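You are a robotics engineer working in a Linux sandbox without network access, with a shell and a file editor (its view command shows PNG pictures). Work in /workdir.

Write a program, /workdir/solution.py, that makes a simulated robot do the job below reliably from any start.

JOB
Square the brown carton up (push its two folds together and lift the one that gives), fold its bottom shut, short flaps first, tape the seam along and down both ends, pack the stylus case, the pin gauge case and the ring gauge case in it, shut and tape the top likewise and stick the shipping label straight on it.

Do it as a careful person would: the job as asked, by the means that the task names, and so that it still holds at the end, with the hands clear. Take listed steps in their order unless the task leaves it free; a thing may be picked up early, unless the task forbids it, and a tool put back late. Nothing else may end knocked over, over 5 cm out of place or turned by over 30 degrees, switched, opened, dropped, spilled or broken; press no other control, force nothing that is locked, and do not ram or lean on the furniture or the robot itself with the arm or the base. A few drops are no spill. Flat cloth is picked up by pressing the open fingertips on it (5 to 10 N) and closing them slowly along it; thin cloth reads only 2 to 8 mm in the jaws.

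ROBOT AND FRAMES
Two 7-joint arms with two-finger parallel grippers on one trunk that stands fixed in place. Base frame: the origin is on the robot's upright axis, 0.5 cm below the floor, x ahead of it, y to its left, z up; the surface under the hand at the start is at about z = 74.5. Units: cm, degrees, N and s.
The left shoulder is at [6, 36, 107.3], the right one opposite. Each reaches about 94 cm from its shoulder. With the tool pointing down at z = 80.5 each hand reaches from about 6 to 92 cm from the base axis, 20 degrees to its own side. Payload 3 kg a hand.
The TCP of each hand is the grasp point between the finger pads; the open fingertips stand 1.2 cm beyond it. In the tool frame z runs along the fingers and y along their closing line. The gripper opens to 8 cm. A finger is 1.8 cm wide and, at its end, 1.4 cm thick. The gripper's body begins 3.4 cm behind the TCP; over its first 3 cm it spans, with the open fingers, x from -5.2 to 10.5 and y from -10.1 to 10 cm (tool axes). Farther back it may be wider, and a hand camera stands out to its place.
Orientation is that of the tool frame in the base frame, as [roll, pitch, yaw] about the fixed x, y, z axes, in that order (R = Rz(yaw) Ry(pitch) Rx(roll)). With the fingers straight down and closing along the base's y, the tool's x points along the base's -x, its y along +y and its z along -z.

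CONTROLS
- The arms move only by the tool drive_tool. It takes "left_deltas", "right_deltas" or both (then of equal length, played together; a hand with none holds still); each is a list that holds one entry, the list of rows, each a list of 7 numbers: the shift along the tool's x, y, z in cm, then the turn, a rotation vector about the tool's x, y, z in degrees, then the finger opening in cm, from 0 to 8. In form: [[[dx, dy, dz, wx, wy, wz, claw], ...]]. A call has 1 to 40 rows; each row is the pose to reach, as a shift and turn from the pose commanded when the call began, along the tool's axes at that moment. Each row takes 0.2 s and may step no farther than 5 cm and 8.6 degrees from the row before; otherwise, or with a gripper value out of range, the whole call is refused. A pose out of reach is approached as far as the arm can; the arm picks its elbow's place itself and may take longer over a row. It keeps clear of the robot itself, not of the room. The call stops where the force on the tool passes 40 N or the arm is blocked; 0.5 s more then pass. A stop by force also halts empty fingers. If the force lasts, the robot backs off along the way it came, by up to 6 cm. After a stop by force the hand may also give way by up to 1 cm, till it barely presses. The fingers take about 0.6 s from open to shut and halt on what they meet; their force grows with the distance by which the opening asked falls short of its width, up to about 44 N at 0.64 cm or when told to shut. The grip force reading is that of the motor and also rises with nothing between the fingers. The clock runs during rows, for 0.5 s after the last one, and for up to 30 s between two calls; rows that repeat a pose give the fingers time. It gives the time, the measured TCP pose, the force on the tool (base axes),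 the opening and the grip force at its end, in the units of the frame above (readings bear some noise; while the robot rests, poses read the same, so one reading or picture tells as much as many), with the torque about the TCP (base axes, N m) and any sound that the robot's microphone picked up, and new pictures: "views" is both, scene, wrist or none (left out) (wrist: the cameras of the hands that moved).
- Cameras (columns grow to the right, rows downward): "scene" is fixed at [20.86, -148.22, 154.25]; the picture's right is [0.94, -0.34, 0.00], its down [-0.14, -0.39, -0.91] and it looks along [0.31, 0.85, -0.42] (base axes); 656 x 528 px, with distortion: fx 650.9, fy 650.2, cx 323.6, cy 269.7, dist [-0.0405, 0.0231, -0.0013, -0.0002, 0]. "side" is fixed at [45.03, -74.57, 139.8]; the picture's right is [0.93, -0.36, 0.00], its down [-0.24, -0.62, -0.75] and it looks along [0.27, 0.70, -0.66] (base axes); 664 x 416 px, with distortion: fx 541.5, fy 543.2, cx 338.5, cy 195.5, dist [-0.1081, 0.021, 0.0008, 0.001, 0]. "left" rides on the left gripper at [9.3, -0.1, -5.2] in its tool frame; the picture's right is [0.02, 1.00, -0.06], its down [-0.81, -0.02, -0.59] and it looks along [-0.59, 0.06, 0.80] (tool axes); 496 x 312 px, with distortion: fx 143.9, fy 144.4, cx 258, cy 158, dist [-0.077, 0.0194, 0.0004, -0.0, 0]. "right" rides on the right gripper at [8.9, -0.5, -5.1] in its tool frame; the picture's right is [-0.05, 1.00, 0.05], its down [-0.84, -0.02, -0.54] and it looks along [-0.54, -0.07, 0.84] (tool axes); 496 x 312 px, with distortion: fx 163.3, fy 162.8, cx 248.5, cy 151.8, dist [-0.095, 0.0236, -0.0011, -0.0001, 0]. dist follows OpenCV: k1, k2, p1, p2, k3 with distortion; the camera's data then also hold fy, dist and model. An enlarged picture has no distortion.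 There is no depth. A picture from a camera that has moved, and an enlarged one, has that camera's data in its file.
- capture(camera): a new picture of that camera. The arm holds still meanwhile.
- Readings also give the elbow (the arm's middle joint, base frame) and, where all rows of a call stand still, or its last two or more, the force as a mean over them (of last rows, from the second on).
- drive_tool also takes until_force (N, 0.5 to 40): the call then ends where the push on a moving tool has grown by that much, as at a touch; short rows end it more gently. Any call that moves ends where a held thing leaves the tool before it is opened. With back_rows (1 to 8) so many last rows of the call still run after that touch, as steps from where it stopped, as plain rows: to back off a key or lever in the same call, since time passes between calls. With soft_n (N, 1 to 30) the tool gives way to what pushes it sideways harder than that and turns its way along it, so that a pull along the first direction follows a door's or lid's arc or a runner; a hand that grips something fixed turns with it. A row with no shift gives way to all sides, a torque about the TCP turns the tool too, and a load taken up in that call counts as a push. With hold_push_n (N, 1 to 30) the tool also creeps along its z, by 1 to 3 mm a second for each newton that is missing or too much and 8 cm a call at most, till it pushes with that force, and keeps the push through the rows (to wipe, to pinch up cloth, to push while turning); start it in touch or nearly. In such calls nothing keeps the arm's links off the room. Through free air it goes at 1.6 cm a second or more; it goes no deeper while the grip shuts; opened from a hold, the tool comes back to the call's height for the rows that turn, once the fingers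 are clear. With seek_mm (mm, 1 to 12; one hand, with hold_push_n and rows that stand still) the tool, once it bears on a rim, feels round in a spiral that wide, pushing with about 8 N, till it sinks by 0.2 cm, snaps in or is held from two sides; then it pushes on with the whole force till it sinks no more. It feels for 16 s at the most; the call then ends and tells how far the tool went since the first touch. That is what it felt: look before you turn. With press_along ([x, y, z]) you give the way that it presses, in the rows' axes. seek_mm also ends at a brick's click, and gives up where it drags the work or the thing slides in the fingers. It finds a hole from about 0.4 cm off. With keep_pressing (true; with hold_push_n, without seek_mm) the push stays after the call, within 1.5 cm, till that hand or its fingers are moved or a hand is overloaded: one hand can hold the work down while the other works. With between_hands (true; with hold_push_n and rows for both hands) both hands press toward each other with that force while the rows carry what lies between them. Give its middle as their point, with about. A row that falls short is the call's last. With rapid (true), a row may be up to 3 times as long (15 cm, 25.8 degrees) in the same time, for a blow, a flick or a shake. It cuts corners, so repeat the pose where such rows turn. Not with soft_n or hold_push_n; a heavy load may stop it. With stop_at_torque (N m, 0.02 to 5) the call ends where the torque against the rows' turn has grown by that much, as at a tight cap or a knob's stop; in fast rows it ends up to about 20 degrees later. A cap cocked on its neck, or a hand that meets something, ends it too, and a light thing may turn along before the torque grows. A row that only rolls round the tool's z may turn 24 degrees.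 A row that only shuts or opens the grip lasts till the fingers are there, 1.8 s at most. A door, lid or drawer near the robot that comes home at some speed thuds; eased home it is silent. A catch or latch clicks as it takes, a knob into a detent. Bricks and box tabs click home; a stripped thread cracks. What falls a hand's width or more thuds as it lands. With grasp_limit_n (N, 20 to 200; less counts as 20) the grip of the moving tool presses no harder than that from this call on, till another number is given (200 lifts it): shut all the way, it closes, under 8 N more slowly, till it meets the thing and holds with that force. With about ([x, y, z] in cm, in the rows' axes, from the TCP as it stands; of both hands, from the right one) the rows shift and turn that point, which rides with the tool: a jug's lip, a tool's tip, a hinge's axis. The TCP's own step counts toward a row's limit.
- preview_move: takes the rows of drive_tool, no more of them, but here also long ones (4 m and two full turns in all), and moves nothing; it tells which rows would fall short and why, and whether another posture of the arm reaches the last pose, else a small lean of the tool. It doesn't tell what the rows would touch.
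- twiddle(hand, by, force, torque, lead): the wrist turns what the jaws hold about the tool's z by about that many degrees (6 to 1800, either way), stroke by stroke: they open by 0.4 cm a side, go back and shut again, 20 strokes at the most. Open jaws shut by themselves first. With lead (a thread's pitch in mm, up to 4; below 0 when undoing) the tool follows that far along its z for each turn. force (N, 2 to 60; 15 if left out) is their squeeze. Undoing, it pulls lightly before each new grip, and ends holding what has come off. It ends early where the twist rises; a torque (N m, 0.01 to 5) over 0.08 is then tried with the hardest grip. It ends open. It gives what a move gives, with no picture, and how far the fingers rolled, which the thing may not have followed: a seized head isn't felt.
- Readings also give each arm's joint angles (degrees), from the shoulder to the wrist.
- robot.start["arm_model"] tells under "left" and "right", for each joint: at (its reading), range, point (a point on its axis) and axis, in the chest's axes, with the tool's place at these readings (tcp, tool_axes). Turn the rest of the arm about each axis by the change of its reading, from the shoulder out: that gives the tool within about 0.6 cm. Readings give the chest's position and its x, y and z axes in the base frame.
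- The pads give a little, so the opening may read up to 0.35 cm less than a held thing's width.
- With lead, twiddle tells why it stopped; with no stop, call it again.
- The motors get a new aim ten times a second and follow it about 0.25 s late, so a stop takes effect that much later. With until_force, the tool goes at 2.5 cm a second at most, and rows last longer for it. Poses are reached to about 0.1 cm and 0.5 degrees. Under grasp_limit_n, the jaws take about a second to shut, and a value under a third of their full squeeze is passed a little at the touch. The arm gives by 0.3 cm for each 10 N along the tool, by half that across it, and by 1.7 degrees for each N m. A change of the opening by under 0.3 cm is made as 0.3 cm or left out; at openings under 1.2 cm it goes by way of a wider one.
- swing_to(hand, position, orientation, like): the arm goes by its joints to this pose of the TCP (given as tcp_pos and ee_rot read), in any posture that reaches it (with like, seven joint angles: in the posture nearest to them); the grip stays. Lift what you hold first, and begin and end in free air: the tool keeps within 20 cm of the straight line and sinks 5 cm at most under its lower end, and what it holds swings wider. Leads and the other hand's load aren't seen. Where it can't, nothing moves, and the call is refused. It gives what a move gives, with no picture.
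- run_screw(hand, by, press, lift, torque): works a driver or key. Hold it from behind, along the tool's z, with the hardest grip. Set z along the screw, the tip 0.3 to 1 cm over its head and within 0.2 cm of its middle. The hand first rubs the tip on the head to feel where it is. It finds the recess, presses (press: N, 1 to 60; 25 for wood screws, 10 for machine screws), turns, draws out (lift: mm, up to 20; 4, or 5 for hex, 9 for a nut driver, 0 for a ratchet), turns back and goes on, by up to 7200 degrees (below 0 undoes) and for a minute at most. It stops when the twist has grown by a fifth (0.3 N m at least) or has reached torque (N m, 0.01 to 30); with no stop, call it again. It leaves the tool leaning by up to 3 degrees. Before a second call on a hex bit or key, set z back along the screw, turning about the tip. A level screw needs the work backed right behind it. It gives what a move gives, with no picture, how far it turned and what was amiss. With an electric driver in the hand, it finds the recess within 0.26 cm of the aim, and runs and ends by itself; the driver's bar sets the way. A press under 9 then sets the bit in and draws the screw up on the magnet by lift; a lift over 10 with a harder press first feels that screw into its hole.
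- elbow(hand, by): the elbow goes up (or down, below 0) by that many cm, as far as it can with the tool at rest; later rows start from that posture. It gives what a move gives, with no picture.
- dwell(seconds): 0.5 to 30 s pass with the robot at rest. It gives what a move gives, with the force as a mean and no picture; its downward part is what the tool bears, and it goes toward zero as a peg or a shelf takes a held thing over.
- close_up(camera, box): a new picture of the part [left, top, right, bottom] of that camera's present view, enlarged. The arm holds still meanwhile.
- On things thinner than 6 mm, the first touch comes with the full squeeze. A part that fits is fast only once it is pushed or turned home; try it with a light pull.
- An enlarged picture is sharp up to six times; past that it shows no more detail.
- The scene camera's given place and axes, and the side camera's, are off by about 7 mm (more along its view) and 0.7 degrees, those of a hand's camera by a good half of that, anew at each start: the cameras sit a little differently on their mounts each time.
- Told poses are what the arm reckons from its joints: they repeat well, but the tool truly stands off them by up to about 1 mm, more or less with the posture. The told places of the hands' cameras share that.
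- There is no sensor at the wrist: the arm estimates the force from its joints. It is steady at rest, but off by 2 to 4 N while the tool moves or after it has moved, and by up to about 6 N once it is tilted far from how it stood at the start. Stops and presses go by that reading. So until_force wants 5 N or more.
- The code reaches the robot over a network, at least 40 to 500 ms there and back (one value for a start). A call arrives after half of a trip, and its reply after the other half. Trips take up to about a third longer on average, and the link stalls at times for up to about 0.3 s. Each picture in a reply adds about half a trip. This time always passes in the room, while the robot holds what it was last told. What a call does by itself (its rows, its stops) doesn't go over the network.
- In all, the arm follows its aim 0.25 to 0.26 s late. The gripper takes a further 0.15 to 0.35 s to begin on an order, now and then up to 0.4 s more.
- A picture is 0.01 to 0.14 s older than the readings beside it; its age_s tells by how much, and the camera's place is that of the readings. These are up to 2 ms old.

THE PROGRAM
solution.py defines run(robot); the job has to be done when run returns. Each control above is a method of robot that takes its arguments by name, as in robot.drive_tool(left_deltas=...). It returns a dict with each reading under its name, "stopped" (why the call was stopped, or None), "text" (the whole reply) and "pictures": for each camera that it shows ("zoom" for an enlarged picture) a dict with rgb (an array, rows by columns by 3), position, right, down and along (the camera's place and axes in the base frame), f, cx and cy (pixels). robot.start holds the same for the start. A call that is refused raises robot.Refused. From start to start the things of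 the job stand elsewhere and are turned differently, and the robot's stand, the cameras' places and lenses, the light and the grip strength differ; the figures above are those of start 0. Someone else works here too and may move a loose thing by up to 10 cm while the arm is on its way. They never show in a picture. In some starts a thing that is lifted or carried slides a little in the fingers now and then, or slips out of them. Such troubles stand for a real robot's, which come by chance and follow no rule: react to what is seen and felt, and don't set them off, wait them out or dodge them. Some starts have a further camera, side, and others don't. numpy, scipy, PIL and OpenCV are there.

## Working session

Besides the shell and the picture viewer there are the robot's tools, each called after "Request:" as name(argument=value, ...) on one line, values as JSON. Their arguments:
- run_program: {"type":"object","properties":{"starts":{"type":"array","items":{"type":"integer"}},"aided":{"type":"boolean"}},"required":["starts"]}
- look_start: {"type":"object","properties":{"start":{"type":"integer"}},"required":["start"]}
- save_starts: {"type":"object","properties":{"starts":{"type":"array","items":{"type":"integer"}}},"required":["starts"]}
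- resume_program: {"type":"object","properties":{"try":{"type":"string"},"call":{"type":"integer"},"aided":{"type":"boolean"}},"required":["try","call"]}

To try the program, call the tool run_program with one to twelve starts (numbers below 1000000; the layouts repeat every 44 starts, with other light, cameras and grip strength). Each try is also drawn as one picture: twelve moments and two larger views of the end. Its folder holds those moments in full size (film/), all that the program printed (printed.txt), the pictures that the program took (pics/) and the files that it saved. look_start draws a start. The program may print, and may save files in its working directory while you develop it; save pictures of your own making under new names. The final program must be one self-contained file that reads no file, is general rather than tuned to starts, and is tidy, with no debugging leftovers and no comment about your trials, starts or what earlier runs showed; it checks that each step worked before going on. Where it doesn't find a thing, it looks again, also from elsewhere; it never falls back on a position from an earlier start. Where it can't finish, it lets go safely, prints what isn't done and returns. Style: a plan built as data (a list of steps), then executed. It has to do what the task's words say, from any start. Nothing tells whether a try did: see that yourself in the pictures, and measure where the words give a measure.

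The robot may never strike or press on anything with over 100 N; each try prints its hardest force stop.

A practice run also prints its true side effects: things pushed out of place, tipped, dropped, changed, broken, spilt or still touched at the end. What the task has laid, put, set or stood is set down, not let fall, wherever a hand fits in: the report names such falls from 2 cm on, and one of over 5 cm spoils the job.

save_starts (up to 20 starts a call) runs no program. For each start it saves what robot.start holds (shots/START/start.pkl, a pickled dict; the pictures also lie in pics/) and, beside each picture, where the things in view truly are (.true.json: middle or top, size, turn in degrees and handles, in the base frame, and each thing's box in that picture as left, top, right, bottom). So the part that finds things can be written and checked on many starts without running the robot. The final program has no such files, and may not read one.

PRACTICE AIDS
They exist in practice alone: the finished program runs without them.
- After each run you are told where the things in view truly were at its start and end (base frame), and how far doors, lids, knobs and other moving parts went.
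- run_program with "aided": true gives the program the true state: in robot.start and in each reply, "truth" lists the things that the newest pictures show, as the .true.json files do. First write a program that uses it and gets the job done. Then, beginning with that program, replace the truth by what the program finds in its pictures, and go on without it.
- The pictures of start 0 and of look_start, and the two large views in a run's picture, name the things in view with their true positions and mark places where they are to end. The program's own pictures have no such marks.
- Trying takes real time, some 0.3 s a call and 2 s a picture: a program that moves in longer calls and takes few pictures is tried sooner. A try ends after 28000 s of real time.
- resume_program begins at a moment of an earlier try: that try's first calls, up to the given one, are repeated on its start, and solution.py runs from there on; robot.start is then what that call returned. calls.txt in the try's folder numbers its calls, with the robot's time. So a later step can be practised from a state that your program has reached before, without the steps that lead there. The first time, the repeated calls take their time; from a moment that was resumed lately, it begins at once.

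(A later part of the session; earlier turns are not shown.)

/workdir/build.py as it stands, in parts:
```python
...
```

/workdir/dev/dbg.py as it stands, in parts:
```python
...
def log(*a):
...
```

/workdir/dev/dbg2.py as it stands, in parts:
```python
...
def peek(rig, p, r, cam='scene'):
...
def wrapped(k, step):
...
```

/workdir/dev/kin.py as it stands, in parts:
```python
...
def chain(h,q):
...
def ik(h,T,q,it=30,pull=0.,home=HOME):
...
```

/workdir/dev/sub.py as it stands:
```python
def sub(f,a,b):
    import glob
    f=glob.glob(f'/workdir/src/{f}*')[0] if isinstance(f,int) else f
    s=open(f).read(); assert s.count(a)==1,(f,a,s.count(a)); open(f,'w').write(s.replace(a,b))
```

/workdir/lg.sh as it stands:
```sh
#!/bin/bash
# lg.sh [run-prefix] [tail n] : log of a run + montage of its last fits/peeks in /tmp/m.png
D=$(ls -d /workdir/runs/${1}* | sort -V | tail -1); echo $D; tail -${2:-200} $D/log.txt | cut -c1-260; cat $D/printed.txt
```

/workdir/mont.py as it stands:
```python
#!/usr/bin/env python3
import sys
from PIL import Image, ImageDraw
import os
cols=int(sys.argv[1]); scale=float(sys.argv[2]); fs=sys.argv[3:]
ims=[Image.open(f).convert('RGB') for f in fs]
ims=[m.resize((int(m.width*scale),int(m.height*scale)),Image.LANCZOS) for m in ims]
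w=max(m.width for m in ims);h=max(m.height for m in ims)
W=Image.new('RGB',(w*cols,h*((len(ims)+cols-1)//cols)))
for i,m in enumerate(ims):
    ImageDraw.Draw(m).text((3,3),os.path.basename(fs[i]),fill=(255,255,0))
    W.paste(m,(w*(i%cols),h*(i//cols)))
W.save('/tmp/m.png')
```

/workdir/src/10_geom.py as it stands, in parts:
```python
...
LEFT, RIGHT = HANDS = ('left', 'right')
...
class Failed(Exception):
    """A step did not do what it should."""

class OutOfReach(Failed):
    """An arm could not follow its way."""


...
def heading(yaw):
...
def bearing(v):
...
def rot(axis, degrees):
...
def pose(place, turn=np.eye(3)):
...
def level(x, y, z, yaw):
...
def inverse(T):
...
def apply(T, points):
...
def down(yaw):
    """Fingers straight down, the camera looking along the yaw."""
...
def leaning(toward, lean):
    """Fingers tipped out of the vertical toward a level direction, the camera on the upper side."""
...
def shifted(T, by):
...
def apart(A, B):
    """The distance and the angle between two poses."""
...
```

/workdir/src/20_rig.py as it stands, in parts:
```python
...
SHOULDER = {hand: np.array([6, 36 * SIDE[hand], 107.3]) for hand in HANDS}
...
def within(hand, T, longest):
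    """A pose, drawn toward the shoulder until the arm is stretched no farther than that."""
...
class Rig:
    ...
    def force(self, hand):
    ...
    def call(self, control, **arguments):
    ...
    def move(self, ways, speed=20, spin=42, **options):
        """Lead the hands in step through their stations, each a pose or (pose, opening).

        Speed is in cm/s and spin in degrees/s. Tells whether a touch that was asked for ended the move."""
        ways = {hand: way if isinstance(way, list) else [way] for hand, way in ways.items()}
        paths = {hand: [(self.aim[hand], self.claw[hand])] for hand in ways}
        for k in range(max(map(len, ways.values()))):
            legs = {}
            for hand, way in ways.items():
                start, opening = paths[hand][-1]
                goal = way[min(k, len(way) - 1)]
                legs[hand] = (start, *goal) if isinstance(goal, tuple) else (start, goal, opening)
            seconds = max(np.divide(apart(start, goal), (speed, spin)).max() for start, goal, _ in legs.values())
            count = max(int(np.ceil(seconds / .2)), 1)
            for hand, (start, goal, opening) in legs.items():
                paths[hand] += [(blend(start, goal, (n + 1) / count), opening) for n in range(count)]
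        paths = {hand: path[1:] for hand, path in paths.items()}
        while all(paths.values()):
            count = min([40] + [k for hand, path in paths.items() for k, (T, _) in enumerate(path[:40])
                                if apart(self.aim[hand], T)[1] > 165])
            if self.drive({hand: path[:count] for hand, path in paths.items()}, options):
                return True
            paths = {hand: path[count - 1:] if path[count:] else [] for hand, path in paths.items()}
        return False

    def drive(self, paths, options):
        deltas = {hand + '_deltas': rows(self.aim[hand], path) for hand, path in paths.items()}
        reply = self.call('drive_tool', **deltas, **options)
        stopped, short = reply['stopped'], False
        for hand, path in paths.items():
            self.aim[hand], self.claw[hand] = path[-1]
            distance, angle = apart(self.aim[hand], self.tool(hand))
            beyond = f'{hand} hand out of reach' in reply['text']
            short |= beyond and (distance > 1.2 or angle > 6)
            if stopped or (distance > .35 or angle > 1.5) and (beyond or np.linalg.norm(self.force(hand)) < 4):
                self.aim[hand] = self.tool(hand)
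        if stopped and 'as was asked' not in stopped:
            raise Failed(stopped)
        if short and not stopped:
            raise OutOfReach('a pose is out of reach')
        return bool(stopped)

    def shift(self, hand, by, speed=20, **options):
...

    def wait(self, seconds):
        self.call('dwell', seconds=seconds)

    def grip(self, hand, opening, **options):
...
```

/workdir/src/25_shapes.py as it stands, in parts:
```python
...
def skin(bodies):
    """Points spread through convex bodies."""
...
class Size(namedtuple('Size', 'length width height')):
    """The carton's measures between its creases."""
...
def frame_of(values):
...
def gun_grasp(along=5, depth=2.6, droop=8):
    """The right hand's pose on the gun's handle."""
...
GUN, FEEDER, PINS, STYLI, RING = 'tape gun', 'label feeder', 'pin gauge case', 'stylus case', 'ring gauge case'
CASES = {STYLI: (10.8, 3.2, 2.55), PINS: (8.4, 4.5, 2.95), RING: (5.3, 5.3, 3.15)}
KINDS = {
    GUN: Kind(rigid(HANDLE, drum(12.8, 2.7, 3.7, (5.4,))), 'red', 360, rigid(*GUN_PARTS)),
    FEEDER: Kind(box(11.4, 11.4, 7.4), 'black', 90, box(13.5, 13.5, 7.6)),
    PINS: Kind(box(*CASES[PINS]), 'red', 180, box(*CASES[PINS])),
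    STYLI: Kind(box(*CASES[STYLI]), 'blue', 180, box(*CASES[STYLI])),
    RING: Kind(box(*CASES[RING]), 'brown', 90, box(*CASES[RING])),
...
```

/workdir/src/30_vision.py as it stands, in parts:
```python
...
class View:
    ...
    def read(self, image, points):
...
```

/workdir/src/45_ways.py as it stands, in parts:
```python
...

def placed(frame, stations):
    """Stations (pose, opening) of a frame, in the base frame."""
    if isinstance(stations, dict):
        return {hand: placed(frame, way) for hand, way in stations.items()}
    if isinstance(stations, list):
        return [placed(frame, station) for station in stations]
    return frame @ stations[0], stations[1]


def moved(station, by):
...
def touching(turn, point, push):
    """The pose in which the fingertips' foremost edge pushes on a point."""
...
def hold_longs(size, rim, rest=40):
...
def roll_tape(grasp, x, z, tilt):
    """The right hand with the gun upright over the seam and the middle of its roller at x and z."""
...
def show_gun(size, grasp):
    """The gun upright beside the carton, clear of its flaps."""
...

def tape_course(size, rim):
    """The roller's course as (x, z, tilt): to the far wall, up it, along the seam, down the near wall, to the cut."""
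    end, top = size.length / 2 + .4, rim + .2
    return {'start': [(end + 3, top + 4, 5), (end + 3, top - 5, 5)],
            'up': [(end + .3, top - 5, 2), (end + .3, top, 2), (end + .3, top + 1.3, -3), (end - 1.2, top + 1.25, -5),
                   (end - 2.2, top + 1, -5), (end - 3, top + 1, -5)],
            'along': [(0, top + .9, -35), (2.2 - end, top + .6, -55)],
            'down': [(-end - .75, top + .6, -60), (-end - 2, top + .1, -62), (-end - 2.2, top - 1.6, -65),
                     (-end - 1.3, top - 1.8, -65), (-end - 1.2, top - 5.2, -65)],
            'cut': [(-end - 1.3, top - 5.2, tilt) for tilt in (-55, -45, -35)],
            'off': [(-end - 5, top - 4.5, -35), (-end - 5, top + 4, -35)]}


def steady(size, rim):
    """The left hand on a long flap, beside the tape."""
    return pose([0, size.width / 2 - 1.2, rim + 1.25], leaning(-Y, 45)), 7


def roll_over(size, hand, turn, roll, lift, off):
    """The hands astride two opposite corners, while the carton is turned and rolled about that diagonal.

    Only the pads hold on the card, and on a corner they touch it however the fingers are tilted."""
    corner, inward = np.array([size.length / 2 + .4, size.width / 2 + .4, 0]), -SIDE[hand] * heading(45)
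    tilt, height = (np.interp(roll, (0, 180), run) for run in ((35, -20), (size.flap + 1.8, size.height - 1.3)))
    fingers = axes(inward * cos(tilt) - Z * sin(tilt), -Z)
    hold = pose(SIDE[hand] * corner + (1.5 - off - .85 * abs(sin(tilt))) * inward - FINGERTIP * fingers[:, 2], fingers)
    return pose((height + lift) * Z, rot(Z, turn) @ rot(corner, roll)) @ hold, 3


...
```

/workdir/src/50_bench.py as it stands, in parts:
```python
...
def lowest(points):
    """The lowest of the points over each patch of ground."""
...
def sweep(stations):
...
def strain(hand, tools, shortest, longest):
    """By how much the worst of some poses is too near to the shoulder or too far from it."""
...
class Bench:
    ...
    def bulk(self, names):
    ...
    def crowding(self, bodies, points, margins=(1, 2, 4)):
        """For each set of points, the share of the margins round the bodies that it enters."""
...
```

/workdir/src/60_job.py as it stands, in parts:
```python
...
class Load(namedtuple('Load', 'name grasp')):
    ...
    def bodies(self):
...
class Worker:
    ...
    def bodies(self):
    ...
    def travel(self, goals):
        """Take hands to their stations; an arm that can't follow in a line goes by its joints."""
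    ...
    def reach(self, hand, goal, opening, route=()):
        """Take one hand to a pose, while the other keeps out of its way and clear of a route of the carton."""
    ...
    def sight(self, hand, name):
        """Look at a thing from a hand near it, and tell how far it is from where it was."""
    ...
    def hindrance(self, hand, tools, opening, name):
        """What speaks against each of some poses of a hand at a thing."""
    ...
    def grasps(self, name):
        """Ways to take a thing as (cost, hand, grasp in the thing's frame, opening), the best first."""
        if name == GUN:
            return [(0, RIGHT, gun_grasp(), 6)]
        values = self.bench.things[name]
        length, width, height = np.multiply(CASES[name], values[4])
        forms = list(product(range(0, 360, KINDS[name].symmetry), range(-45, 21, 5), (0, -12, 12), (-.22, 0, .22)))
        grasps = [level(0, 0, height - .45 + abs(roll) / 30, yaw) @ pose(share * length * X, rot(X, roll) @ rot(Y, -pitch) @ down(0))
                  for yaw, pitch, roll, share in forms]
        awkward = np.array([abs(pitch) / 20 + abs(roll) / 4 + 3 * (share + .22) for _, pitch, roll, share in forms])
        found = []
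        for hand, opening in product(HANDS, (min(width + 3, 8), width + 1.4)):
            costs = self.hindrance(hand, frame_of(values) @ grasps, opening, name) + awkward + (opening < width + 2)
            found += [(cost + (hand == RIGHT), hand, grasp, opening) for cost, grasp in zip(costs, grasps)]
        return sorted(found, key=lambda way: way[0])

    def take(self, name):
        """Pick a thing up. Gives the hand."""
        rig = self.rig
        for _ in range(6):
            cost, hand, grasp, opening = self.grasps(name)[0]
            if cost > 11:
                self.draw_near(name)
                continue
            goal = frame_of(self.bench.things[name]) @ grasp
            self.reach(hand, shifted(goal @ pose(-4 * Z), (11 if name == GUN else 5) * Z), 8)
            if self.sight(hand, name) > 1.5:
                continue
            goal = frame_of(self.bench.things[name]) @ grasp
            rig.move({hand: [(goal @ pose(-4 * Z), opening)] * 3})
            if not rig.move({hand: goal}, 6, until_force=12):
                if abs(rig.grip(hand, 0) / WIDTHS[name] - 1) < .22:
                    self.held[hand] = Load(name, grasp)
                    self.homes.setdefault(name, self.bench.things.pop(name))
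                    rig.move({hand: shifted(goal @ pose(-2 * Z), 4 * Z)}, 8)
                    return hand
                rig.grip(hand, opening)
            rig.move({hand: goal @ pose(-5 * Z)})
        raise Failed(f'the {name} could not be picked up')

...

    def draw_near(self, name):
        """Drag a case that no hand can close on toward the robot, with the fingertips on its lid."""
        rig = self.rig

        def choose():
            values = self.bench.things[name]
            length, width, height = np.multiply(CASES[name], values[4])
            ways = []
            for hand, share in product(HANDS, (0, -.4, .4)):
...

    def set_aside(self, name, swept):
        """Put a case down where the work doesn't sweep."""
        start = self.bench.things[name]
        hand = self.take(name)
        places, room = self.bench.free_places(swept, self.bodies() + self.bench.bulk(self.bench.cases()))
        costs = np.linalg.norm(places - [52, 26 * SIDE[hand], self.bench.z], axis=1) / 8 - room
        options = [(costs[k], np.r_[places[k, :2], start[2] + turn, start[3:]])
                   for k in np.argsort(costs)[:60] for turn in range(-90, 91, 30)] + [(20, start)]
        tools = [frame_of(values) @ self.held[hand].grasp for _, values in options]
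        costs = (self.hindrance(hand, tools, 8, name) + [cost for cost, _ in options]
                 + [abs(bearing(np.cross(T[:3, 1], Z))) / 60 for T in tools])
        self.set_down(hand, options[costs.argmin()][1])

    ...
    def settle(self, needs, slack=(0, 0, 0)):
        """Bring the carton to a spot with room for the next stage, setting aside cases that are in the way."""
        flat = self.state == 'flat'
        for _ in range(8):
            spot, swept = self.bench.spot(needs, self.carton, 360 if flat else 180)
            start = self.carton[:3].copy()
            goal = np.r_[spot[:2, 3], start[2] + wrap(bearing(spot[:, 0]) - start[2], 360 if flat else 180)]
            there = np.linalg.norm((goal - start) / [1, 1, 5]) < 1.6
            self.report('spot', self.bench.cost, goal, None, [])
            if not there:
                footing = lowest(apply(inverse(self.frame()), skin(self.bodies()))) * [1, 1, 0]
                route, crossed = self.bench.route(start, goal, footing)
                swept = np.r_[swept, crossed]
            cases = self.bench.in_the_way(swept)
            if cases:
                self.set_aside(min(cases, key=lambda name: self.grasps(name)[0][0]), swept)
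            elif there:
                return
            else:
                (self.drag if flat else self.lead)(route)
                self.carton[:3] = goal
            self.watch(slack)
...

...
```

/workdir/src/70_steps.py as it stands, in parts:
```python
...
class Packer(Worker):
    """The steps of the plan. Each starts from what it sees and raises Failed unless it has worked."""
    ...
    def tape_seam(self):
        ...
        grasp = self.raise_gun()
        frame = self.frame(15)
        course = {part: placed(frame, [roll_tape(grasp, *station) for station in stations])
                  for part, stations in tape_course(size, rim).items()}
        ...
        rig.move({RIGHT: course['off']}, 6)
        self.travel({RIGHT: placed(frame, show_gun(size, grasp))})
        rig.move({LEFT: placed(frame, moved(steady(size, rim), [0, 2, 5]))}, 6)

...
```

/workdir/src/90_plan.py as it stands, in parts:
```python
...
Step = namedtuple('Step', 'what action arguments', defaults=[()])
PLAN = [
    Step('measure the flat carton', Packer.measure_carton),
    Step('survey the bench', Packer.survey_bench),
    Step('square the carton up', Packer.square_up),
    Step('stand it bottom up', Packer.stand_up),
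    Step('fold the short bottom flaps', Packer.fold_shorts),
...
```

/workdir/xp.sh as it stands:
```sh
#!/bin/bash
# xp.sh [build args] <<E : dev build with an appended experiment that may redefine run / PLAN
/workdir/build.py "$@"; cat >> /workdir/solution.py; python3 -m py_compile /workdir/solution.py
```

```bash
cd /workdir && cat runs/*/log.txt runs/*/printed.txt 2>/dev/null | grep -o 'stopped in row.*\|stopped after.*' | sed 's/[0-9.]\+/N/g; s/left\|right/H/g' | cut -c1-260 | sort | uniq -c | sort -rn | head -14
```

```text
     25 stopped in row N (H hand): the force on the tool passed its limit at N N (the readings are from after the stop); the commanded pose is now the measured one
      3 stopped in row N (H hand): the force on the tool passed its limit at N N (the readings are from after the stop); the commanded pose is now the measured one') ['square_up:N', 'both:N', 'move:N', 'drive:N']
      3 stopped in row N (H hand): the force on the tool passed its limit at N N (the readings are from after the stop) (hand on the other arm); the commanded pose is now the measured one
      2 stopped in row N (H hand): the force on the tool passed its limit at N N (the readings are from after the stop); the commanded pose is now the measured one') ['gather_top:N', 'bend_top:N', 'move:N', 'drive:N']
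      2 stopped in row N (H hand): the force on the tool passed its limit at N N (the readings are from after the stop); the commanded pose is now the measured one') ['fold_longs:N', 'move:N', 'drive:N', 'drive:N']
      2 stopped in row N (H hand): the force on the tool changed by as much as was asked; the commanded pose now lies on the row's line, as far along as the tool go
      2 stopped in row N (H hand): the arm was blocked (hand on something outside); the commanded pose is now the measured one
      1 stopped in row N (r
      1 stopped in row N (H hand): the held thing H the tool; the commanded pose is now the measured one') ['x:N', 'move:N', 'drive:N', 'drive:N']
      1 stopped in row N (H hand): the held thing H the tool; the commanded pose is now the measured one
      1 stopped in row N (H hand): the force on the tool passed its limit at N N (the readings are from after the stop); the commanded pose is now the measured one') ['x:N', 'travel:N', 'move:N', 'drive:N']
      1 stopped in row N (H hand): the force on the tool passed its limit at N N (the readings are from after the stop); the commanded pose is now the measured one') ['x:N', 'move:N', 'drive:N', 'drive:N']
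      1 stopped in row N (H hand): the force on the tool passed its limit at N N (the readings are from after the stop); the commanded pose is now the measured one') ['tape_seam:N', 'move:N', 'drive:N', 'drive:N']
      1 stopped in row N (H hand): the force on the tool passed its limit at N N (the readings are from after the stop); the commanded pose is now the measured one') ['fold_shorts:N', 'move:N', 'drive:N', 'drive:N']
```

```bash
cd /workdir && python3 - <<'E'
exec(open('dev/sub.py').read())
import re
sub(10,'''class OutOfReach(Failed):''','''class Jolt(Failed):
    """The force on a hand has stopped a move."""


class OutOfReach(Failed):''')
sub(20,'''        paths = {hand: path[1:] for hand, path in paths.items()}
        while all(paths.values()):
''','''        return self.follow({hand: path[1:] for hand, path in paths.items()}, options, jolts=int(speed < 8))

    def follow(self, paths, options, jolts):
        """Play rows call by call, going on after so many jolts: card that snaps into place can stop a slow move."""
        while all(paths.values()):
''')
sub(20,'''            if self.drive({hand: path[:count] for hand, path in paths.items()}, options):
                return True
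''','''            try:
                if self.drive({hand: path[:count] for hand, path in paths.items()}, options):
                    return True
            except Jolt:
                misses = np.max([[sum(apart(self.aim[hand], T)) for T, _ in path[:count]] for hand, path in paths.items()], 0)
                if not jolts or misses.min() > 3:
                    raise
                return self.follow({hand: path[misses.argmin():] for hand, path in paths.items()}, options, jolts - 1)
''')
sub(20,"            raise Failed(stopped)\n","            raise (Jolt if 'passed its limit' in stopped and 'other arm' not in stopped else Failed)(stopped)\n")
sub(20,'''    def wait(self, seconds):''','''    def press(self, hand, way, force, step=.2, steps=9):
        """Creep along a direction until the push has grown by a force. Gives the shift that this took."""
        idle = self.force(hand)
        for count in range(1, steps + 1):
            self.shift(hand, step * way)
            if (idle - self.force(hand)) @ way > force:
                return count * step * way
        raise Failed(f'the {hand} hand feels nothing where it should')

    def wait(self, seconds):''')
s=open('src/45_ways.py').read()
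a=s.index('def tape_course'); b=s.index('def roll_over')
s=s[:a]+'''def tape_course(size, rim):
    """The roller's course as (x, z, tilt): up the far wall, along the seam, down the near wall and to the cut.

    It just clears each face; how far it has to be pressed on is felt."""
    end = size.length / 2 + .4
    far, above, near = end + 1.25, rim + 1.5, -end - 1.5
    return {'start': [(far + 2, rim + 4, 2), (far + 2, rim - TAIL, 2), (far, rim - TAIL, 2)],
            'up': [(far, rim - .2, 2)],
            'onto': [(far - .6, above, -3), (end - .8, above, -11)],
            'first': [(end - 3, above, -11)],
            'along': [(.4 - end, above, -11)],
            'round': [(-end - .3, above, -25), (near - .4, rim + .6, -58), (near - .6, rim - .8, -65), (near, rim - .8, -65)],
            'down': [(near, rim - TAIL, -65)],
            'cut': [(near, rim - TAIL, tilt) for tilt in (-55, -45, -32)],
            'off': [(near - 3.5, rim - TAIL, -32), (near - 3.5, rim + 4, -32)]}


def steady(size, rim):
    """The left hand just over a long flap, leaning so far that the gun passes its camera."""
    return touching(leaning(-Y, 62), np.array([1, size.width / 2 - 1, rim + .3]), -Z), 7


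'''+s[b:]
s=s.replace('''def placed(frame''','''TAIL = 5  # how far the tape runs down each end


def placed(frame''',1)
open('src/45_ways.py','w').write(s)
s=open('src/70_steps.py').read()
a=s.index("        course = {part: placed"); b=s.index("        self.travel({RIGHT: placed(frame, show_gun(size, grasp))})")
s=s[:a]+'''        course, shutting = tape_course(size, rim), placed(frame, hold_longs(size, rim, min(self.carton[6], 60)))

        def roll(part, pressed=0, speed=2.5, spin=25, sound=''):
            way = placed(frame, [roll_tape(grasp, *station) for station in course[part]])
            rig.heard = ''
            rig.move({RIGHT: [moved(station, pressed) for station in way]}, speed, spin)
            if sound not in rig.heard or 'snap' in rig.heard and sound != 'snap':
                raise Failed('the tape has not been cut' if sound == 'snap' else 'the tape has not stuck')
        self.travel({LEFT: moved(shutting[0], 2 * Z)})
        rig.move({LEFT: shutting}, 2.5)
        rig.press(LEFT, -Z, 5)
        roll('start', speed=8)
        for depth in np.arange(1, 2.7, .4):
            rig.move({RIGHT: moved(placed(frame, roll_tape(grasp, *course['start'][-1])), -depth * frame[:3, 0])}, 2.5)
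            if 'rip' in rig.heard:
                break
        roll('up', -(depth + .3) * frame[:3, 0], sound='rip')
        roll('onto')
        pressed = rig.press(RIGHT, -Z, 9)
        roll('first', pressed)
        rig.move({LEFT: placed(frame, [moved(hold_longs(size, rim)[-1], by) for by in ([-1, .5, .7], [-4, 16, 2])]
                               + [moved(steady(size, rim), by) for by in ([0, 8, 6], Z, 0)])}, 10)
        rig.press(LEFT, -Z, 14, .25)
        roll('along', pressed, 4, sound='rip')
        roll('round')
        pressed = rig.press(RIGHT, frame[:3, 0], 5, .3)
        roll('down', pressed, sound='rip')
        roll('cut', pressed, spin=12, sound='snap')
        roll('off', speed=6)
'''+s[b:]
open('src/70_steps.py','w').write(s)

sub(60,'''        if name == GUN:
            return [(0, RIGHT, gun_grasp(), 6)]
        values = self.bench.things[name]
''','''        values = self.bench.things[name]
        if name == GUN:
            return [(6 * strain(RIGHT, frame_of(values)[None] @ gun_grasp(), 0, 66), RIGHT, gun_grasp(), 6)]
''')
sub(60,"self.reach(hand, shifted(goal @ pose(-4 * Z), (11 if name == GUN else 5) * Z), 8)","self.reach(hand, within(hand, shifted(goal @ pose(-4 * Z), (11 if name == GUN else 5) * Z), 69), 8)")
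s=open('src/60_job.py').read()
a=s.index("    def draw_near"); b=s.index("    def set_aside")
s=s[:a]+'''    def far_holds(self, name):
        """Ways to drag a thing as (cost, hand, pose in the thing's frame): the gun by its handle's end, a case by its lid."""
        values = self.bench.things[name]
        frame = frame_of(values)
        if name == GUN:
            forms = list(product(range(0, 36, 5), range(-24, 25, 6)))
            holds = [pose([-4.3, 0, 3.6], rot(X, roll) @ rot(Y, -pitch) @ down(0)) for pitch, roll in forms]
            costs = self.hindrance(RIGHT, frame @ holds, 6, name) + np.abs(forms) @ [.03, .15]
            yield costs.min(), RIGHT, holds[costs.argmin()]
            return
        length, width, height = np.multiply(CASES[name], values[4])
        for hand, share in product(HANDS, (0, -.4, .4)):
            point = apply(frame, [share * (length - width), 0, height])
            yaw = bearing(point - SHOULDER[hand])
            forms = list(product((0, -30, 30), range(0, 41, 5)))
            tools = [touching(rot(Z, yaw + turn) @ rot(Y, -pitch) @ down(0), point, -Z) for turn, pitch in forms]
            costs = self.hindrance(hand, tools, 0, name) + np.abs(forms).sum(1) / 30 + 3 * abs(share)
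            yield costs.min(), hand, inverse(frame) @ tools[costs.argmin()]

    def draw_near(self, name):
        """Drag a thing that no hand can pick up toward the robot."""
        rig = self.rig
        _, hand, hold = min(self.far_holds(name), key=lambda way: way[0])
        self.reach(hand, within(hand, shifted(frame_of(self.bench.things[name]) @ hold @ pose(-5 * Z), 6 * Z), 69), 8)
        if self.sight(hand, name) > 1.5:
            return
        values = self.bench.things[name]
        goal = frame_of(values) @ hold
        pulls = [-(14 if name == GUN else 9) * heading(bearing(goal[:3, 3] - SHOULDER[hand]) + turn)
                 for turn in (0, -20, 20, -40, 40, -60, 60)]
        points = np.r_[lowest(skin(KINDS[name].bulk(values))), sweep([(goal, 0)])]
        others = self.bench.leaflet + self.bodies() + self.bench.bulk(set(self.bench.things) - {name})
        pull = min(pulls, key=lambda by: self.bench.crowding(others, np.linspace(points, points + by, 6)).sum())
        if name == GUN:
            rig.move({hand: [(goal @ pose(-4 * Z), 6), goal]}, 6)
            rig.grip(hand, 0)
        else:
            rig.move({hand: [(shifted(goal, 2 * Z), 0)] * 3})
            rig.shift(hand, -3 * Z, 1.5, until_force=6)
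            rig.shift(hand, -.2 * Z)
        rig.shift(hand, pull, 5)
        rig.grip(hand, 6 * (name == GUN))
        rig.shift(hand, 4 * Z)
        values[:2] += pull[:2]

'''+s[b:]
s=s.replace("        for _ in range(6):\n            cost, hand","        for _ in range(8):\n            cost, hand")
open('src/60_job.py','w').write(s)
E
./xp.sh from=098_start23:6 last=9 <<'E'
_ret = Packer.return_gun
def ret(self):
    _ret(self); peek(self.rig, apply(self.frame(), [0,0,self.rim-3]), 10)
PLAN[1] = wrapped(7, Step('ret', ret))
E
```

```text
resume /workdir/runs/098_start23 call 146
```

Request:
resume_program(try="098_start23", call=146, aided=true)

```text
start 23: the program ran to its end; ended at 391 s after 30 calls; force stops 1, the hardest at 47 N; side effects: parcel back bottom is still touched; parcel front bottom is still touched; parcel gun is still touched; picture: runs/102_start23/film.png
truly, at the start (base frame, cm): stylus case middle [70.0, -4.7, 75.6], turned -153.0 degrees; brown carton inside top [59.4, -21.0, 81.3], turned -130.0 degrees; pin gauge case middle [55.8, 17.5, 75.8], turned 160.0 degrees; ring gauge case middle [59.0, 4.0, 75.9], turned -70.0 degrees; shipping label middle [82.3, 19.3, 81.8], turned -59.0 degrees; brown carton back bottom flap middle [47.8, -28.6, 75.3], turned to 0.0 degrees (shut 90.0, open 0.0); brown carton right bottom flap middle [45.8, -31.7, 74.7], turned to -0.0 degrees (shut 90.0, open 0.0); brown carton back wall middle [54.2, -33.9, 75.3], turned to 178.0 degrees (shut 90.0, open 0.0); brown carton right wall middle [51.8, -36.7, 74.7], turned to 2.0 degrees (shut 90.0, open 0.0); brown carton front bottom flap middle [56.3, -18.4, 74.5], turned to 0.0 degrees (shut 90.0, open 0.0); brown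 carton right top flap middle [57.9, -41.8, 74.7], turned to -0.0 degrees (shut 90.0, open 0.0); brown carton back top flap middle [60.5, -39.2, 75.3], turned to 0.0 degrees (shut 90.0, open 0.0); brown carton left bottom flap middle [59.0, -15.8, 75.1], turned to 0.0 degrees (shut 90.0, open 0.0); brown carton left wall middle [65.0, -20.9, 75.1], turned to 2.0 degrees (shut 90.0, open 0.0); brown carton front top flap middle [69.0, -29.0, 74.5], turned to 0.0 degrees (shut 90.0, open 0.0); brown carton left top flap middle [71.1, -25.9, 75.1], turned to 0.0 degrees (shut 90.0, open 0.0)
truly, at the end (base frame, cm): brown carton middle [58.7, -16.4, 85.9], turned 18.0 degrees; stylus case middle [47.9, 34.1, 75.6], turned 177.0 degrees; brown carton inside top [56.6, -9.9, 90.2], turned 18.0 degrees; pin gauge case middle [55.8, 17.5, 75.8], turned 160.0 degrees; ring gauge case middle [37.9, 22.1, 75.9], turned -100.0 degrees; shipping label middle [82.3, 19.3, 81.8], turned -59.0 degrees; brown carton left bottom flap middle [50.0, -12.1, 90.4], turned to 89.5 degrees (shut 90.0, open 0.0); brown carton left wall middle [46.7, -13.1, 85.9], turned to 89.2 degrees (shut 90.0, open 0.0); red tape gun middle [75.1, -2.7, 101.9], turned -145.0 degrees; brown carton front bottom flap middle [57.7, -13.2, 91.0], turned to 86.4 degrees (shut 90.0, open 0.0); brown carton back bottom flap middle [55.7, -6.6, 90.9], turned to 87.6 degrees (shut 90.0, open 0.0); brown carton back wall middle [54.6, -3.3, 85.9], turned to 90.8 degrees (shut 90.0, open 0.0); brown carton left top flap middle [46.7, -13.1, 78.0], turned to 0.0 degrees (shut 90.0, open 0.0); brown carton right bottom flap middle [63.4, -7.6, 90.4], turned to 89.5 degrees (shut 90.0, open 0.0); brown carton front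 top flap middle [58.7, -16.4, 77.6], turned to 0.4 degrees (shut 90.0, open 0.0); brown carton back top flap middle [54.7, -3.4, 77.6], turned to 0.8 degrees (shut 90.0, open 0.0)
truly, parts that move: brown carton back bottom flap turns from 90 (shut) to 0 (open) degrees: 0 at the start, -1.5 to 90.4 on the way, 87.6 at the end; brown carton right bottom flap turns from 90 (shut) to 0 (open) degrees: -0 at the start, -4.6 to 108.1 on the way, 89.5 at the end; brown carton back wall turns from 90 (shut) to 0 (open) degrees: 178 at the start, 45 to 178 on the way, 90.8 at the end; brown carton right wall turns from 90 (shut) to 0 (open) degrees: 2 at the start, 2 to 135 on the way, 89.3 at the end; brown carton front bottom flap turns from 90 (shut) to 0 (open) degrees: 0 at the start, -0.6 to 90.3 on the way, 86.4 at the end; brown carton right top flap turns from 90 (shut) to 0 (open) degrees: -0 at the start, -0 to -0 on the way, -0 at the end; brown carton back top flap turns from 90 (shut) to 0 (open) degrees: 0 at the start, 0 to 3.7 on the way, 0.8 at the end; brown carton left bottom flap turns from 90 (shut) to 0 (open) degrees: 0 at the start, 0 to 107.9 on the way, 89.5 at the end
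```

```bash
cd /workdir && ./lg.sh 1 90 | sed 's/ el=\[[^]]*\]//; s/ lb=8. rb=8.//' | cut -c1-150
```

```text
/workdir/runs/102_start23
== 6 tape the bottom (call 146)
#147 t=334.8 r:[ 83.6 -59.1 88 ] e=0.20 F=[ 0 -1 2] g=8.0 bb=50 fb=41 @56.5,-9.8,90.2,17 
   tape gun 0.80 89.03 -55.30 403.18 74.28 0.95 | true [94.7, -47.5, 77.2] 43.0 
   tape gun 0.94 89.32 -54.97 403.42 74.28 1.01 | true [94.7, -47.5, 77.2] 43.0 
#150 t=338.0 r:[ 86.1 -57.6 77.8] e=0.31 F=[-2 -0 2] g=6.0 bb=50 fb=41 
#151 t=340.1 r:[ 86.1 -57.6 78 ] e=0.31 F=[-1 1 4] g=2.4 bb=50 fb=41 
#152 t=343.6 r:[ 72.6 -54.1 78 ] e=0.22 F=[ 2 -0 4] g=2.2 bb=50 fb=41 
#153 t=345.2 r:[ 72.6 -54 77.8] e=0.24 F=[-1 0 1] g=6.0 bb=50 fb=41 
#154 t=346.1 r:[ 72.6 -54 81.7] e=0.27 F=[-1 1 0] g=6.0 bb=50 fb=41 
#155 t=349.3 r:[ 79 -48 91.8] e=0.17 F=[-0 -0 1] g=8.0 bb=50 fb=41 
   tape gun 0.85 76.25 -52.28 45.21 74.28 1.01 | true [81.5, -44.2, 77.2] 45.0 
   tape gun 0.81 76.32 -52.29 45.62 74.28 1.02 | true [81.5, -44.2, 77.2] 45.0 
#158 t=351.5 r:[ 79.4 -48.9 80.8] e=0.21 F=[ 1 -0 0] g=6.0 bb=50 fb=41 
#159 t=353.7 r:[ 79.7 -48.5 76.8] e=0.22 F=[ 1 -0 1] g=6.0 bb=50 fb=41 
#160 t=355.5 r:[ 79.7 -48.5 76.8] e=0.24 F=[-1 -1 0] g=2.2 bb=50 fb=41 
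#161 t=356.9 r:[ 79.6 -48.7 82.7] e=0.29 F=[-0 -2 -4] g=2.2 bb=50 fb=41 
#162 t=358.9 r:[ 71.5 -48.8 90.8] e=0.17 F=[ 1 -0 -5] g=2.2 bb=50 fb=41 
#163 t=365.3 r:[ 64 -19.7 119.4] e=0.14 F=[ 5 -5 -4] g=2.2 bb=50 fb=41 
#164 t=368.7 l:[ 47.5 -12.9 121.2] e=0.09 F=[1 1 0] g=8.0 bb=50 fb=41 
   grasp 0.69 5.35 2.45 8.99 
#167 t=372.6 l:[ 48.2 -13.1 99.1] e=0.09 F=[ 2 -0 1] g=8.0 bb=50 fb=41 
#168 t=381.9 l:[ 48.4 -13.4 92.8] e=0.39 F=[0 0 9] g=4.0 bb=84 fb=81 @56.5,-9.9,90.2,18 
#169 t=382.9 l:[ 48.4 -13.4 92.6] e=0.49 F=[-1 -2 11] g=4.0 bb=86 fb=84 
#170 t=383.8 l:[ 48.4 -13.4 92.3] e=0.47 F=[ 1 -3 12] g=3.9 bb=88 fb=87 
#171 t=384.6 l:[ 48.4 -13.4 92.2] e=0.51 F=[ 0 -3 13] g=3.9  
#172 t=385.4 l:[ 48.4 -13.4 92.1] e=0.67 F=[-0 -2 16] g=3.9  
#173 t=386.2 l:[ 48.4 -13.4 92.1] e=0.86 F=[-1 -2 21] g=3.9  
#174 t=390.6 r:[ 73.5 -2.9 106.2] e=2.88 F=[ 4 -3 -4] g=2.2 bb=88 fb=86 the right upper arm leant on something, up to 21 N | stopped in row 19 (left h
!! Failed('stopped in row 19 (left hand): the force on the tool passed its limit at 47 N (the readings are from after the stop) (forearm on the other 
```

```bash
cd /workdir; grep '^#16[3-8]\|^#174' runs/102_start23/log.txt | cut -c1-330; ./mont.py 2 0.9 $(ls runs/102_start23/pics/*zoom.png | tail -1) $(ls runs/102_start23/film/* | tail -1)
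```

```text
#163 t=365.3 r:[ 64 -19.7 119.4] e=0.14 F=[ 5 -5 -4] g=2.2 bb=50 fb=41 lb=86 rb=87 
#164 t=368.7 l:[ 47.5 -12.9 121.2] e=0.09 F=[1 1 0] g=8.0 bb=50 fb=41 lb=86 rb=87 
#167 t=372.6 l:[ 48.2 -13.1 99.1] e=0.09 F=[ 2 -0 1] g=8.0 el=[ 9 14 131] bb=50 fb=41 lb=86 rb=87 
#168 t=381.9 l:[ 48.4 -13.4 92.8] e=0.39 F=[0 0 9] g=4.0 el=[ 10 11 128] bb=84 fb=81 @56.5,-9.9,90.2,18 
#174 t=390.6 r:[ 73.5 -2.9 106.2] e=2.88 F=[ 4 -3 -4] g=2.2 bb=88 fb=86 the right upper arm leant on something, up to 21 N | stopped in row 19 (left hand): the force on the tool passed its limit at 47 N (the readings are from after the stop) (forearm on the other arm); the commanded pose is 
```

View /tmp/m.png

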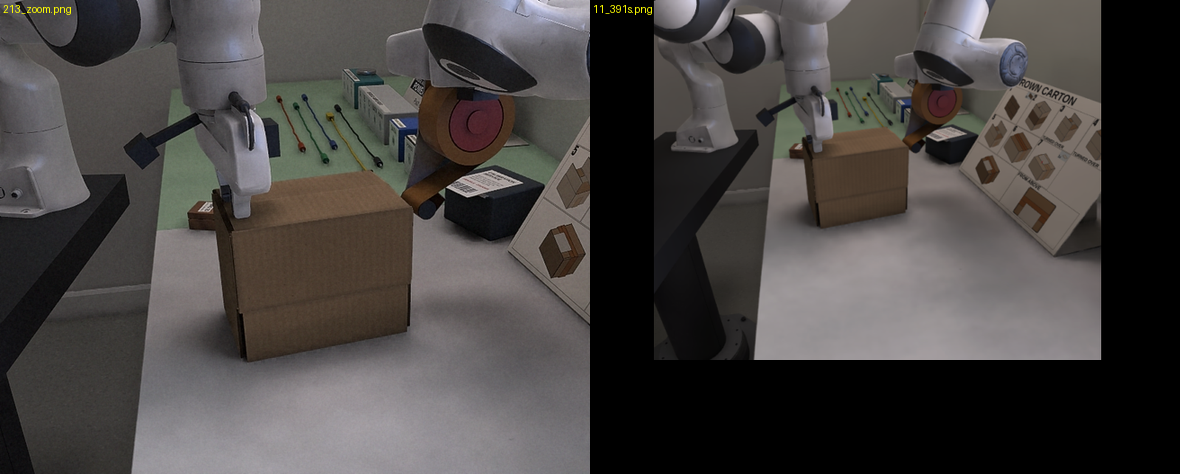

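```bash
cd /workdir && tail -3 runs/102_start23/calls.txt; ./xp.sh from=098_start23:6 <<'E'
def x(self):
    rig, size, rim = self.rig, self.size, self.rim
    frame, grasp = self.frame(15), gun_grasp(5.35, 2.45, 8.99)
    rig.claw[RIGHT] = 0
    def say(): log('   ', *[(np.round(rig.reading[h + '_joint angles']).astype(int).tolist(), np.round(rig.reading[h + '_elbow']).astype(int).tolist()) for h in HANDS])
    say()
    for h in HANDS: rig.call('elbow', hand=h, by=15); say()
    for s in tape_course(size, rim)['start']:
        rig.move({RIGHT: placed(frame, roll_tape(grasp, *s))}, 8); say()
    for _ in range(3): rig.move({RIGHT: [shifted(rig.aim[RIGHT], k * Z) for k in (1, 2, 3, 0)]}, 2); say()
PLAN=[wrapped(6, Step('x', x))]
E
```

```text
174 390.6 s drive_tool
175 390.7 s capture
176 390.9 s close_up
resume /workdir/runs/098_start23 call 146
```

Request:
resume_program(try="102_start23", call=173)

```text
start 23: the program ran to its end; ended at 407 s after 8 calls; force stops 0; side effects: parcel back bottom is still touched; parcel front bottom is still touched; parcel gun is still touched; picture: runs/103_start23/film.png
truly, at the start (base frame, cm): stylus case middle [70.0, -4.7, 75.6], turned -153.0 degrees; brown carton inside top [59.4, -21.0, 81.3], turned -130.0 degrees; pin gauge case middle [55.8, 17.5, 75.8], turned 160.0 degrees; ring gauge case middle [59.0, 4.0, 75.9], turned -70.0 degrees; shipping label middle [82.3, 19.3, 81.8], turned -59.0 degrees; brown carton back bottom flap middle [47.8, -28.6, 75.3], turned to 0.0 degrees (shut 90.0, open 0.0); brown carton right bottom flap middle [45.8, -31.7, 74.7], turned to -0.0 degrees (shut 90.0, open 0.0); brown carton back wall middle [54.2, -33.9, 75.3], turned to 178.0 degrees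 (shut 90.0, open 0.0); brown carton right wall middle [51.8, -36.7, 74.7], turned to 2.0 degrees (shut 90.0, open 0.0); brown carton front bottom flap middle [56.3, -18.4, 74.5], turned to 0.0 degrees (shut 90.0, open 0.0); brown carton right top flap middle [57.9, -41.8, 74.7], turned to -0.0 degrees (shut 90.0, open 0.0); brown carton back top flap middle [60.5, -39.2, 75.3], turned to 0.0 degrees (shut 90.0, open 0.0); brown carton left bottom flap middle [59.0, -15.8, 75.1], turned to 0.0 degrees (shut 90.0, open 0.0); brown carton left wall middle [65.0, -20.9, 75.1], turned to 2.0 degrees (shut 90.0, open 0.0); brown carton front top flap middle [69.0, -29.0, 74.5], turned to 0.0 degrees (shut 90.0, open 0.0); brown carton left top flap middle [71.1, -25.9, 75.1], turned to 0.0 degrees (shut 90.0, open 0.0)
truly, at the end (base frame, cm): brown carton middle [58.6, -16.5, 85.9], turned 18.0 degrees; stylus case middle [47.9, 34.1, 75.6], turned 177.0 degrees; brown carton inside top [56.5, -10.0, 90.2], turned 18.0 degrees; pin gauge case middle [55.8, 17.5, 75.8], turned 160.0 degrees; ring gauge case middle [37.9, 22.1, 75.9], turned -100.0 degrees; shipping label middle [82.3, 19.3, 81.8], turned -59.0 degrees; brown carton left bottom flap middle [49.9, -12.2, 90.4], turned to 90.0 degrees (shut 90.0, open 0.0); brown carton left wall middle [46.6, -13.2, 85.9], turned to 89.2 degrees (shut 90.0, open 0.0); red tape gun middle [73.4, -3.6, 99.8], turned -135.0 degrees; brown carton front bottom flap middle [57.6, -13.3, 90.8], turned to 90.3 degrees (shut 90.0, open 0.0); brown carton back bottom flap middle [55.6, -6.7, 90.8], turned to 90.4 degrees (shut 90.0, open 0.0); brown carton back wall middle [54.6, -3.4, 85.9], turned to 90.8 degrees (shut 90.0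, open 0.0); brown carton left top flap middle [46.6, -13.2, 78.0], turned to 0.0 degrees (shut 90.0, open 0.0); brown carton right bottom flap middle [63.3, -7.7, 90.4], turned to 90.0 degrees (shut 90.0, open 0.0); brown carton front top flap middle [58.6, -16.4, 77.6], turned to 1.0 degrees (shut 90.0, open 0.0); brown carton back top flap middle [54.6, -3.4, 77.6], turned to 0.2 degrees (shut 90.0, open 0.0)
truly, parts that move: brown carton back bottom flap turns from 90 (shut) to 0 (open) degrees: 0 at the start, 0 to 90.4 on the way, 90.4 at the end; brown carton right bottom flap turns from 90 (shut) to 0 (open) degrees: -0 at the start, -0 to 90 on the way, 90 at the end; brown carton back wall turns from 90 (shut) to 0 (open) degrees: 178 at the start, 90.7 to 178 on the way, 90.8 at the end; brown carton right wall turns from 90 (shut) to 0 (open) degrees: 2 at the start, 2 to 89.3 on the way, 89.2 at the end; brown carton front bottom flap turns from 90 (shut) to 0 (open) degrees: 0 at the start, 0 to 90.3 on the way, 90.3 at the end; brown carton right top flap turns from 90 (shut) to 0 (open) degrees: -0 at the start, -0 to -0 on the way, -0 at the end; brown carton back top flap turns from 90 (shut) to 0 (open) degrees: 0 at the start, 0 to 1.8 on the way, 0.2 at the end; brown carton left bottom flap turns from 90 (shut) to 0 (open) degrees: 0 at the start, 0 to 90 on the way, 90 at the end
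```

```bash
cd /workdir && ./lg.sh 1 90 | cut -c1-200
```

```text
/workdir/runs/103_start23
== 6 x (call 146)
    ([-84, -42, 125, 101, 41, 58, 47], [10, 11, 127]) ([6, 23, -13, 90, 75, 115, 61], [26, -36, 133])
    ([-109, -30, 156, 103, 16, 50, 61], [16, 16, 131]) ([6, 23, -13, 90, 75, 115, 61], [26, -36, 133])
    ([-109, -30, 156, 103, 16, 50, 61], [16, 16, 131]) ([6, 23, -13, 90, 75, 115, 61], [26, -36, 133])
#149 t=391.8 r:[ 73.7 -3 113 ] e=0.15 F=[ 5 -3 -4] g=2.2  
    ([-109, -30, 156, 103, 16, 50, 61], [16, 16, 131]) ([12, 48, -6, 58, 81, 100, 73], [35, -31, 122])
#150 t=393.7 r:[ 73.6 -3 104 ] e=0.08 F=[ 5 -4 -2] g=2.2  
    ([-109, -30, 156, 103, 16, 50, 61], [16, 16, 131]) ([14, 53, -7, 62, 82, 99, 65], [36, -30, 120])
#151 t=394.7 r:[ 71.8 -3.8 104 ] e=0.03 F=[ 5 -4 -4] g=2.2  
    ([-109, -30, 156, 103, 16, 50, 61], [16, 16, 131]) ([14, 48, -7, 70, 81, 99, 62], [34, -30, 122])
#152 t=398.7 r:[ 71.8 -3.8 104 ] e=0.07 F=[ 4 -5 -4] g=2.2  
    ([-109, -30, 155, 103, 16, 50, 61], [16, 16, 131]) ([14, 48, -7, 70, 80, 99, 62], [34, -30, 122])
#153 t=402.7 r:[ 71.7 -3.8 104 ] e=0.02 F=[ 4 -6 -4] g=2.2  
    ([-109, -30, 155, 103, 16, 50, 61], [16, 16, 131]) ([15, 48, -8, 70, 81, 99, 62], [34, -30, 122])
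#154 t=406.7 r:[ 71.8 -3.7 104.1] e=0.03 F=[ 5 -4 -3] g=2.2  
    ([-109, -30, 155, 103, 16, 50, 61], [16, 16, 131]) ([14, 48, -8, 70, 81, 99, 62], [34, -30, 122])
== end (call 154)
```

```bash
cd /workdir && cat > /tmp/a.py <<'E'
exec(open('/workdir/dev/off.py').read())
import kin
def pts(h,q):
    T,P,A,_=kin.chain(h,np.array(q,float)); K=[P[0],P[2],P[3],P[4],P[6],T[:3,3]-9*T[:3,2]]
    return np.concatenate([np.linspace(a,b,12) for a,b in zip(K,K[1:])]),P
def gap(ql,qr):
    a,Pa=pts('left',ql); b,Pb=pts('right',qr); D=np.linalg.norm(a[:,None]-b,axis=2); i,j=np.unravel_index(D.argmin(),D.shape)
    return D.min(),a[i].round(),b[j].round()
qr=[13,50,-7,60,82,99,68]
print(gap([-84,-42,125,101,41,58,47],qr)); print(gap([-109,-30,156,103,16,50,61],qr))
size=Size(20.5,13.4,9.9)
for rim in (16.8,10.1):
  for yaw in (-6,6,18,24):
    s=f'{rim} {yaw}: '
    for y in (-10,-6,-2):
      for x in (52,56):
        F=level(x,y,74.3,yaw)
        TL=F@hold_longs(size,rim)[-1][0]; TR=F@roll_tape(gun_grasp(),*tape_course(size,rim)['start'][1])[0]
        ql,e1=kin.ik('left',TL,[50,20,0,100,0,50,50],40); qr,e2=kin.ik('right',TR,[14,53,-7,62,82,99,65],40)
        s+='(%d,%d) %.0f%s  '%(x,y,gap(ql,qr)[0],'!' if e1+e2>.5 else '')
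    print(s)
print(ql.round(),kin.chain('left',ql)[1][3].round())
E
python3 /tmp/a.py
```

```text
(np.float64(16.096522552861522), array([ 48., -14., 113.]), array([ 52., -28., 119.]))
(np.float64(16.366967221496097), array([ 48., -14., 112.]), array([ 52., -28., 119.]))
16.8 -6: (52,-10) 24  (56,-10) 23  (52,-6) 25  (56,-6) 24  (52,-2) 25  (56,-2) 25  
16.8 6: (52,-10) 21  (56,-10) 20  (52,-6) 22  (56,-6) 21  (52,-2) 23  (56,-2) 22  
16.8 18: (52,-10) 17  (56,-10) 16  (52,-6) 18  (56,-6) 18  (52,-2) 19  (56,-2) 19  
16.8 24: (52,-10) 16  (56,-10) 15  (52,-6) 17  (56,-6) 16  (52,-2) 18  (56,-2) 17  
10.1 -6: (52,-10) 25  (56,-10) 24  (52,-6) 25  (56,-6) 25  (52,-2) 26  (56,-2) 25  
10.1 6: (52,-10) 22  (56,-10) 21  (52,-6) 23  (56,-6) 22  (52,-2) 23  (56,-2) 23  
10.1 18: (52,-10) 18  (56,-10) 17  (52,-6) 19  (56,-6) 18  (52,-2) 20  (56,-2) 19  
10.1 24: (52,-10) 17  (56,-10) 15  (52,-6) 17  (56,-6) 16  (52,-2) 18  (56,-2) 17  
[ 49.  26.  -4. 118.   3.  36.  66.] [ 20.  21. 132.]
```

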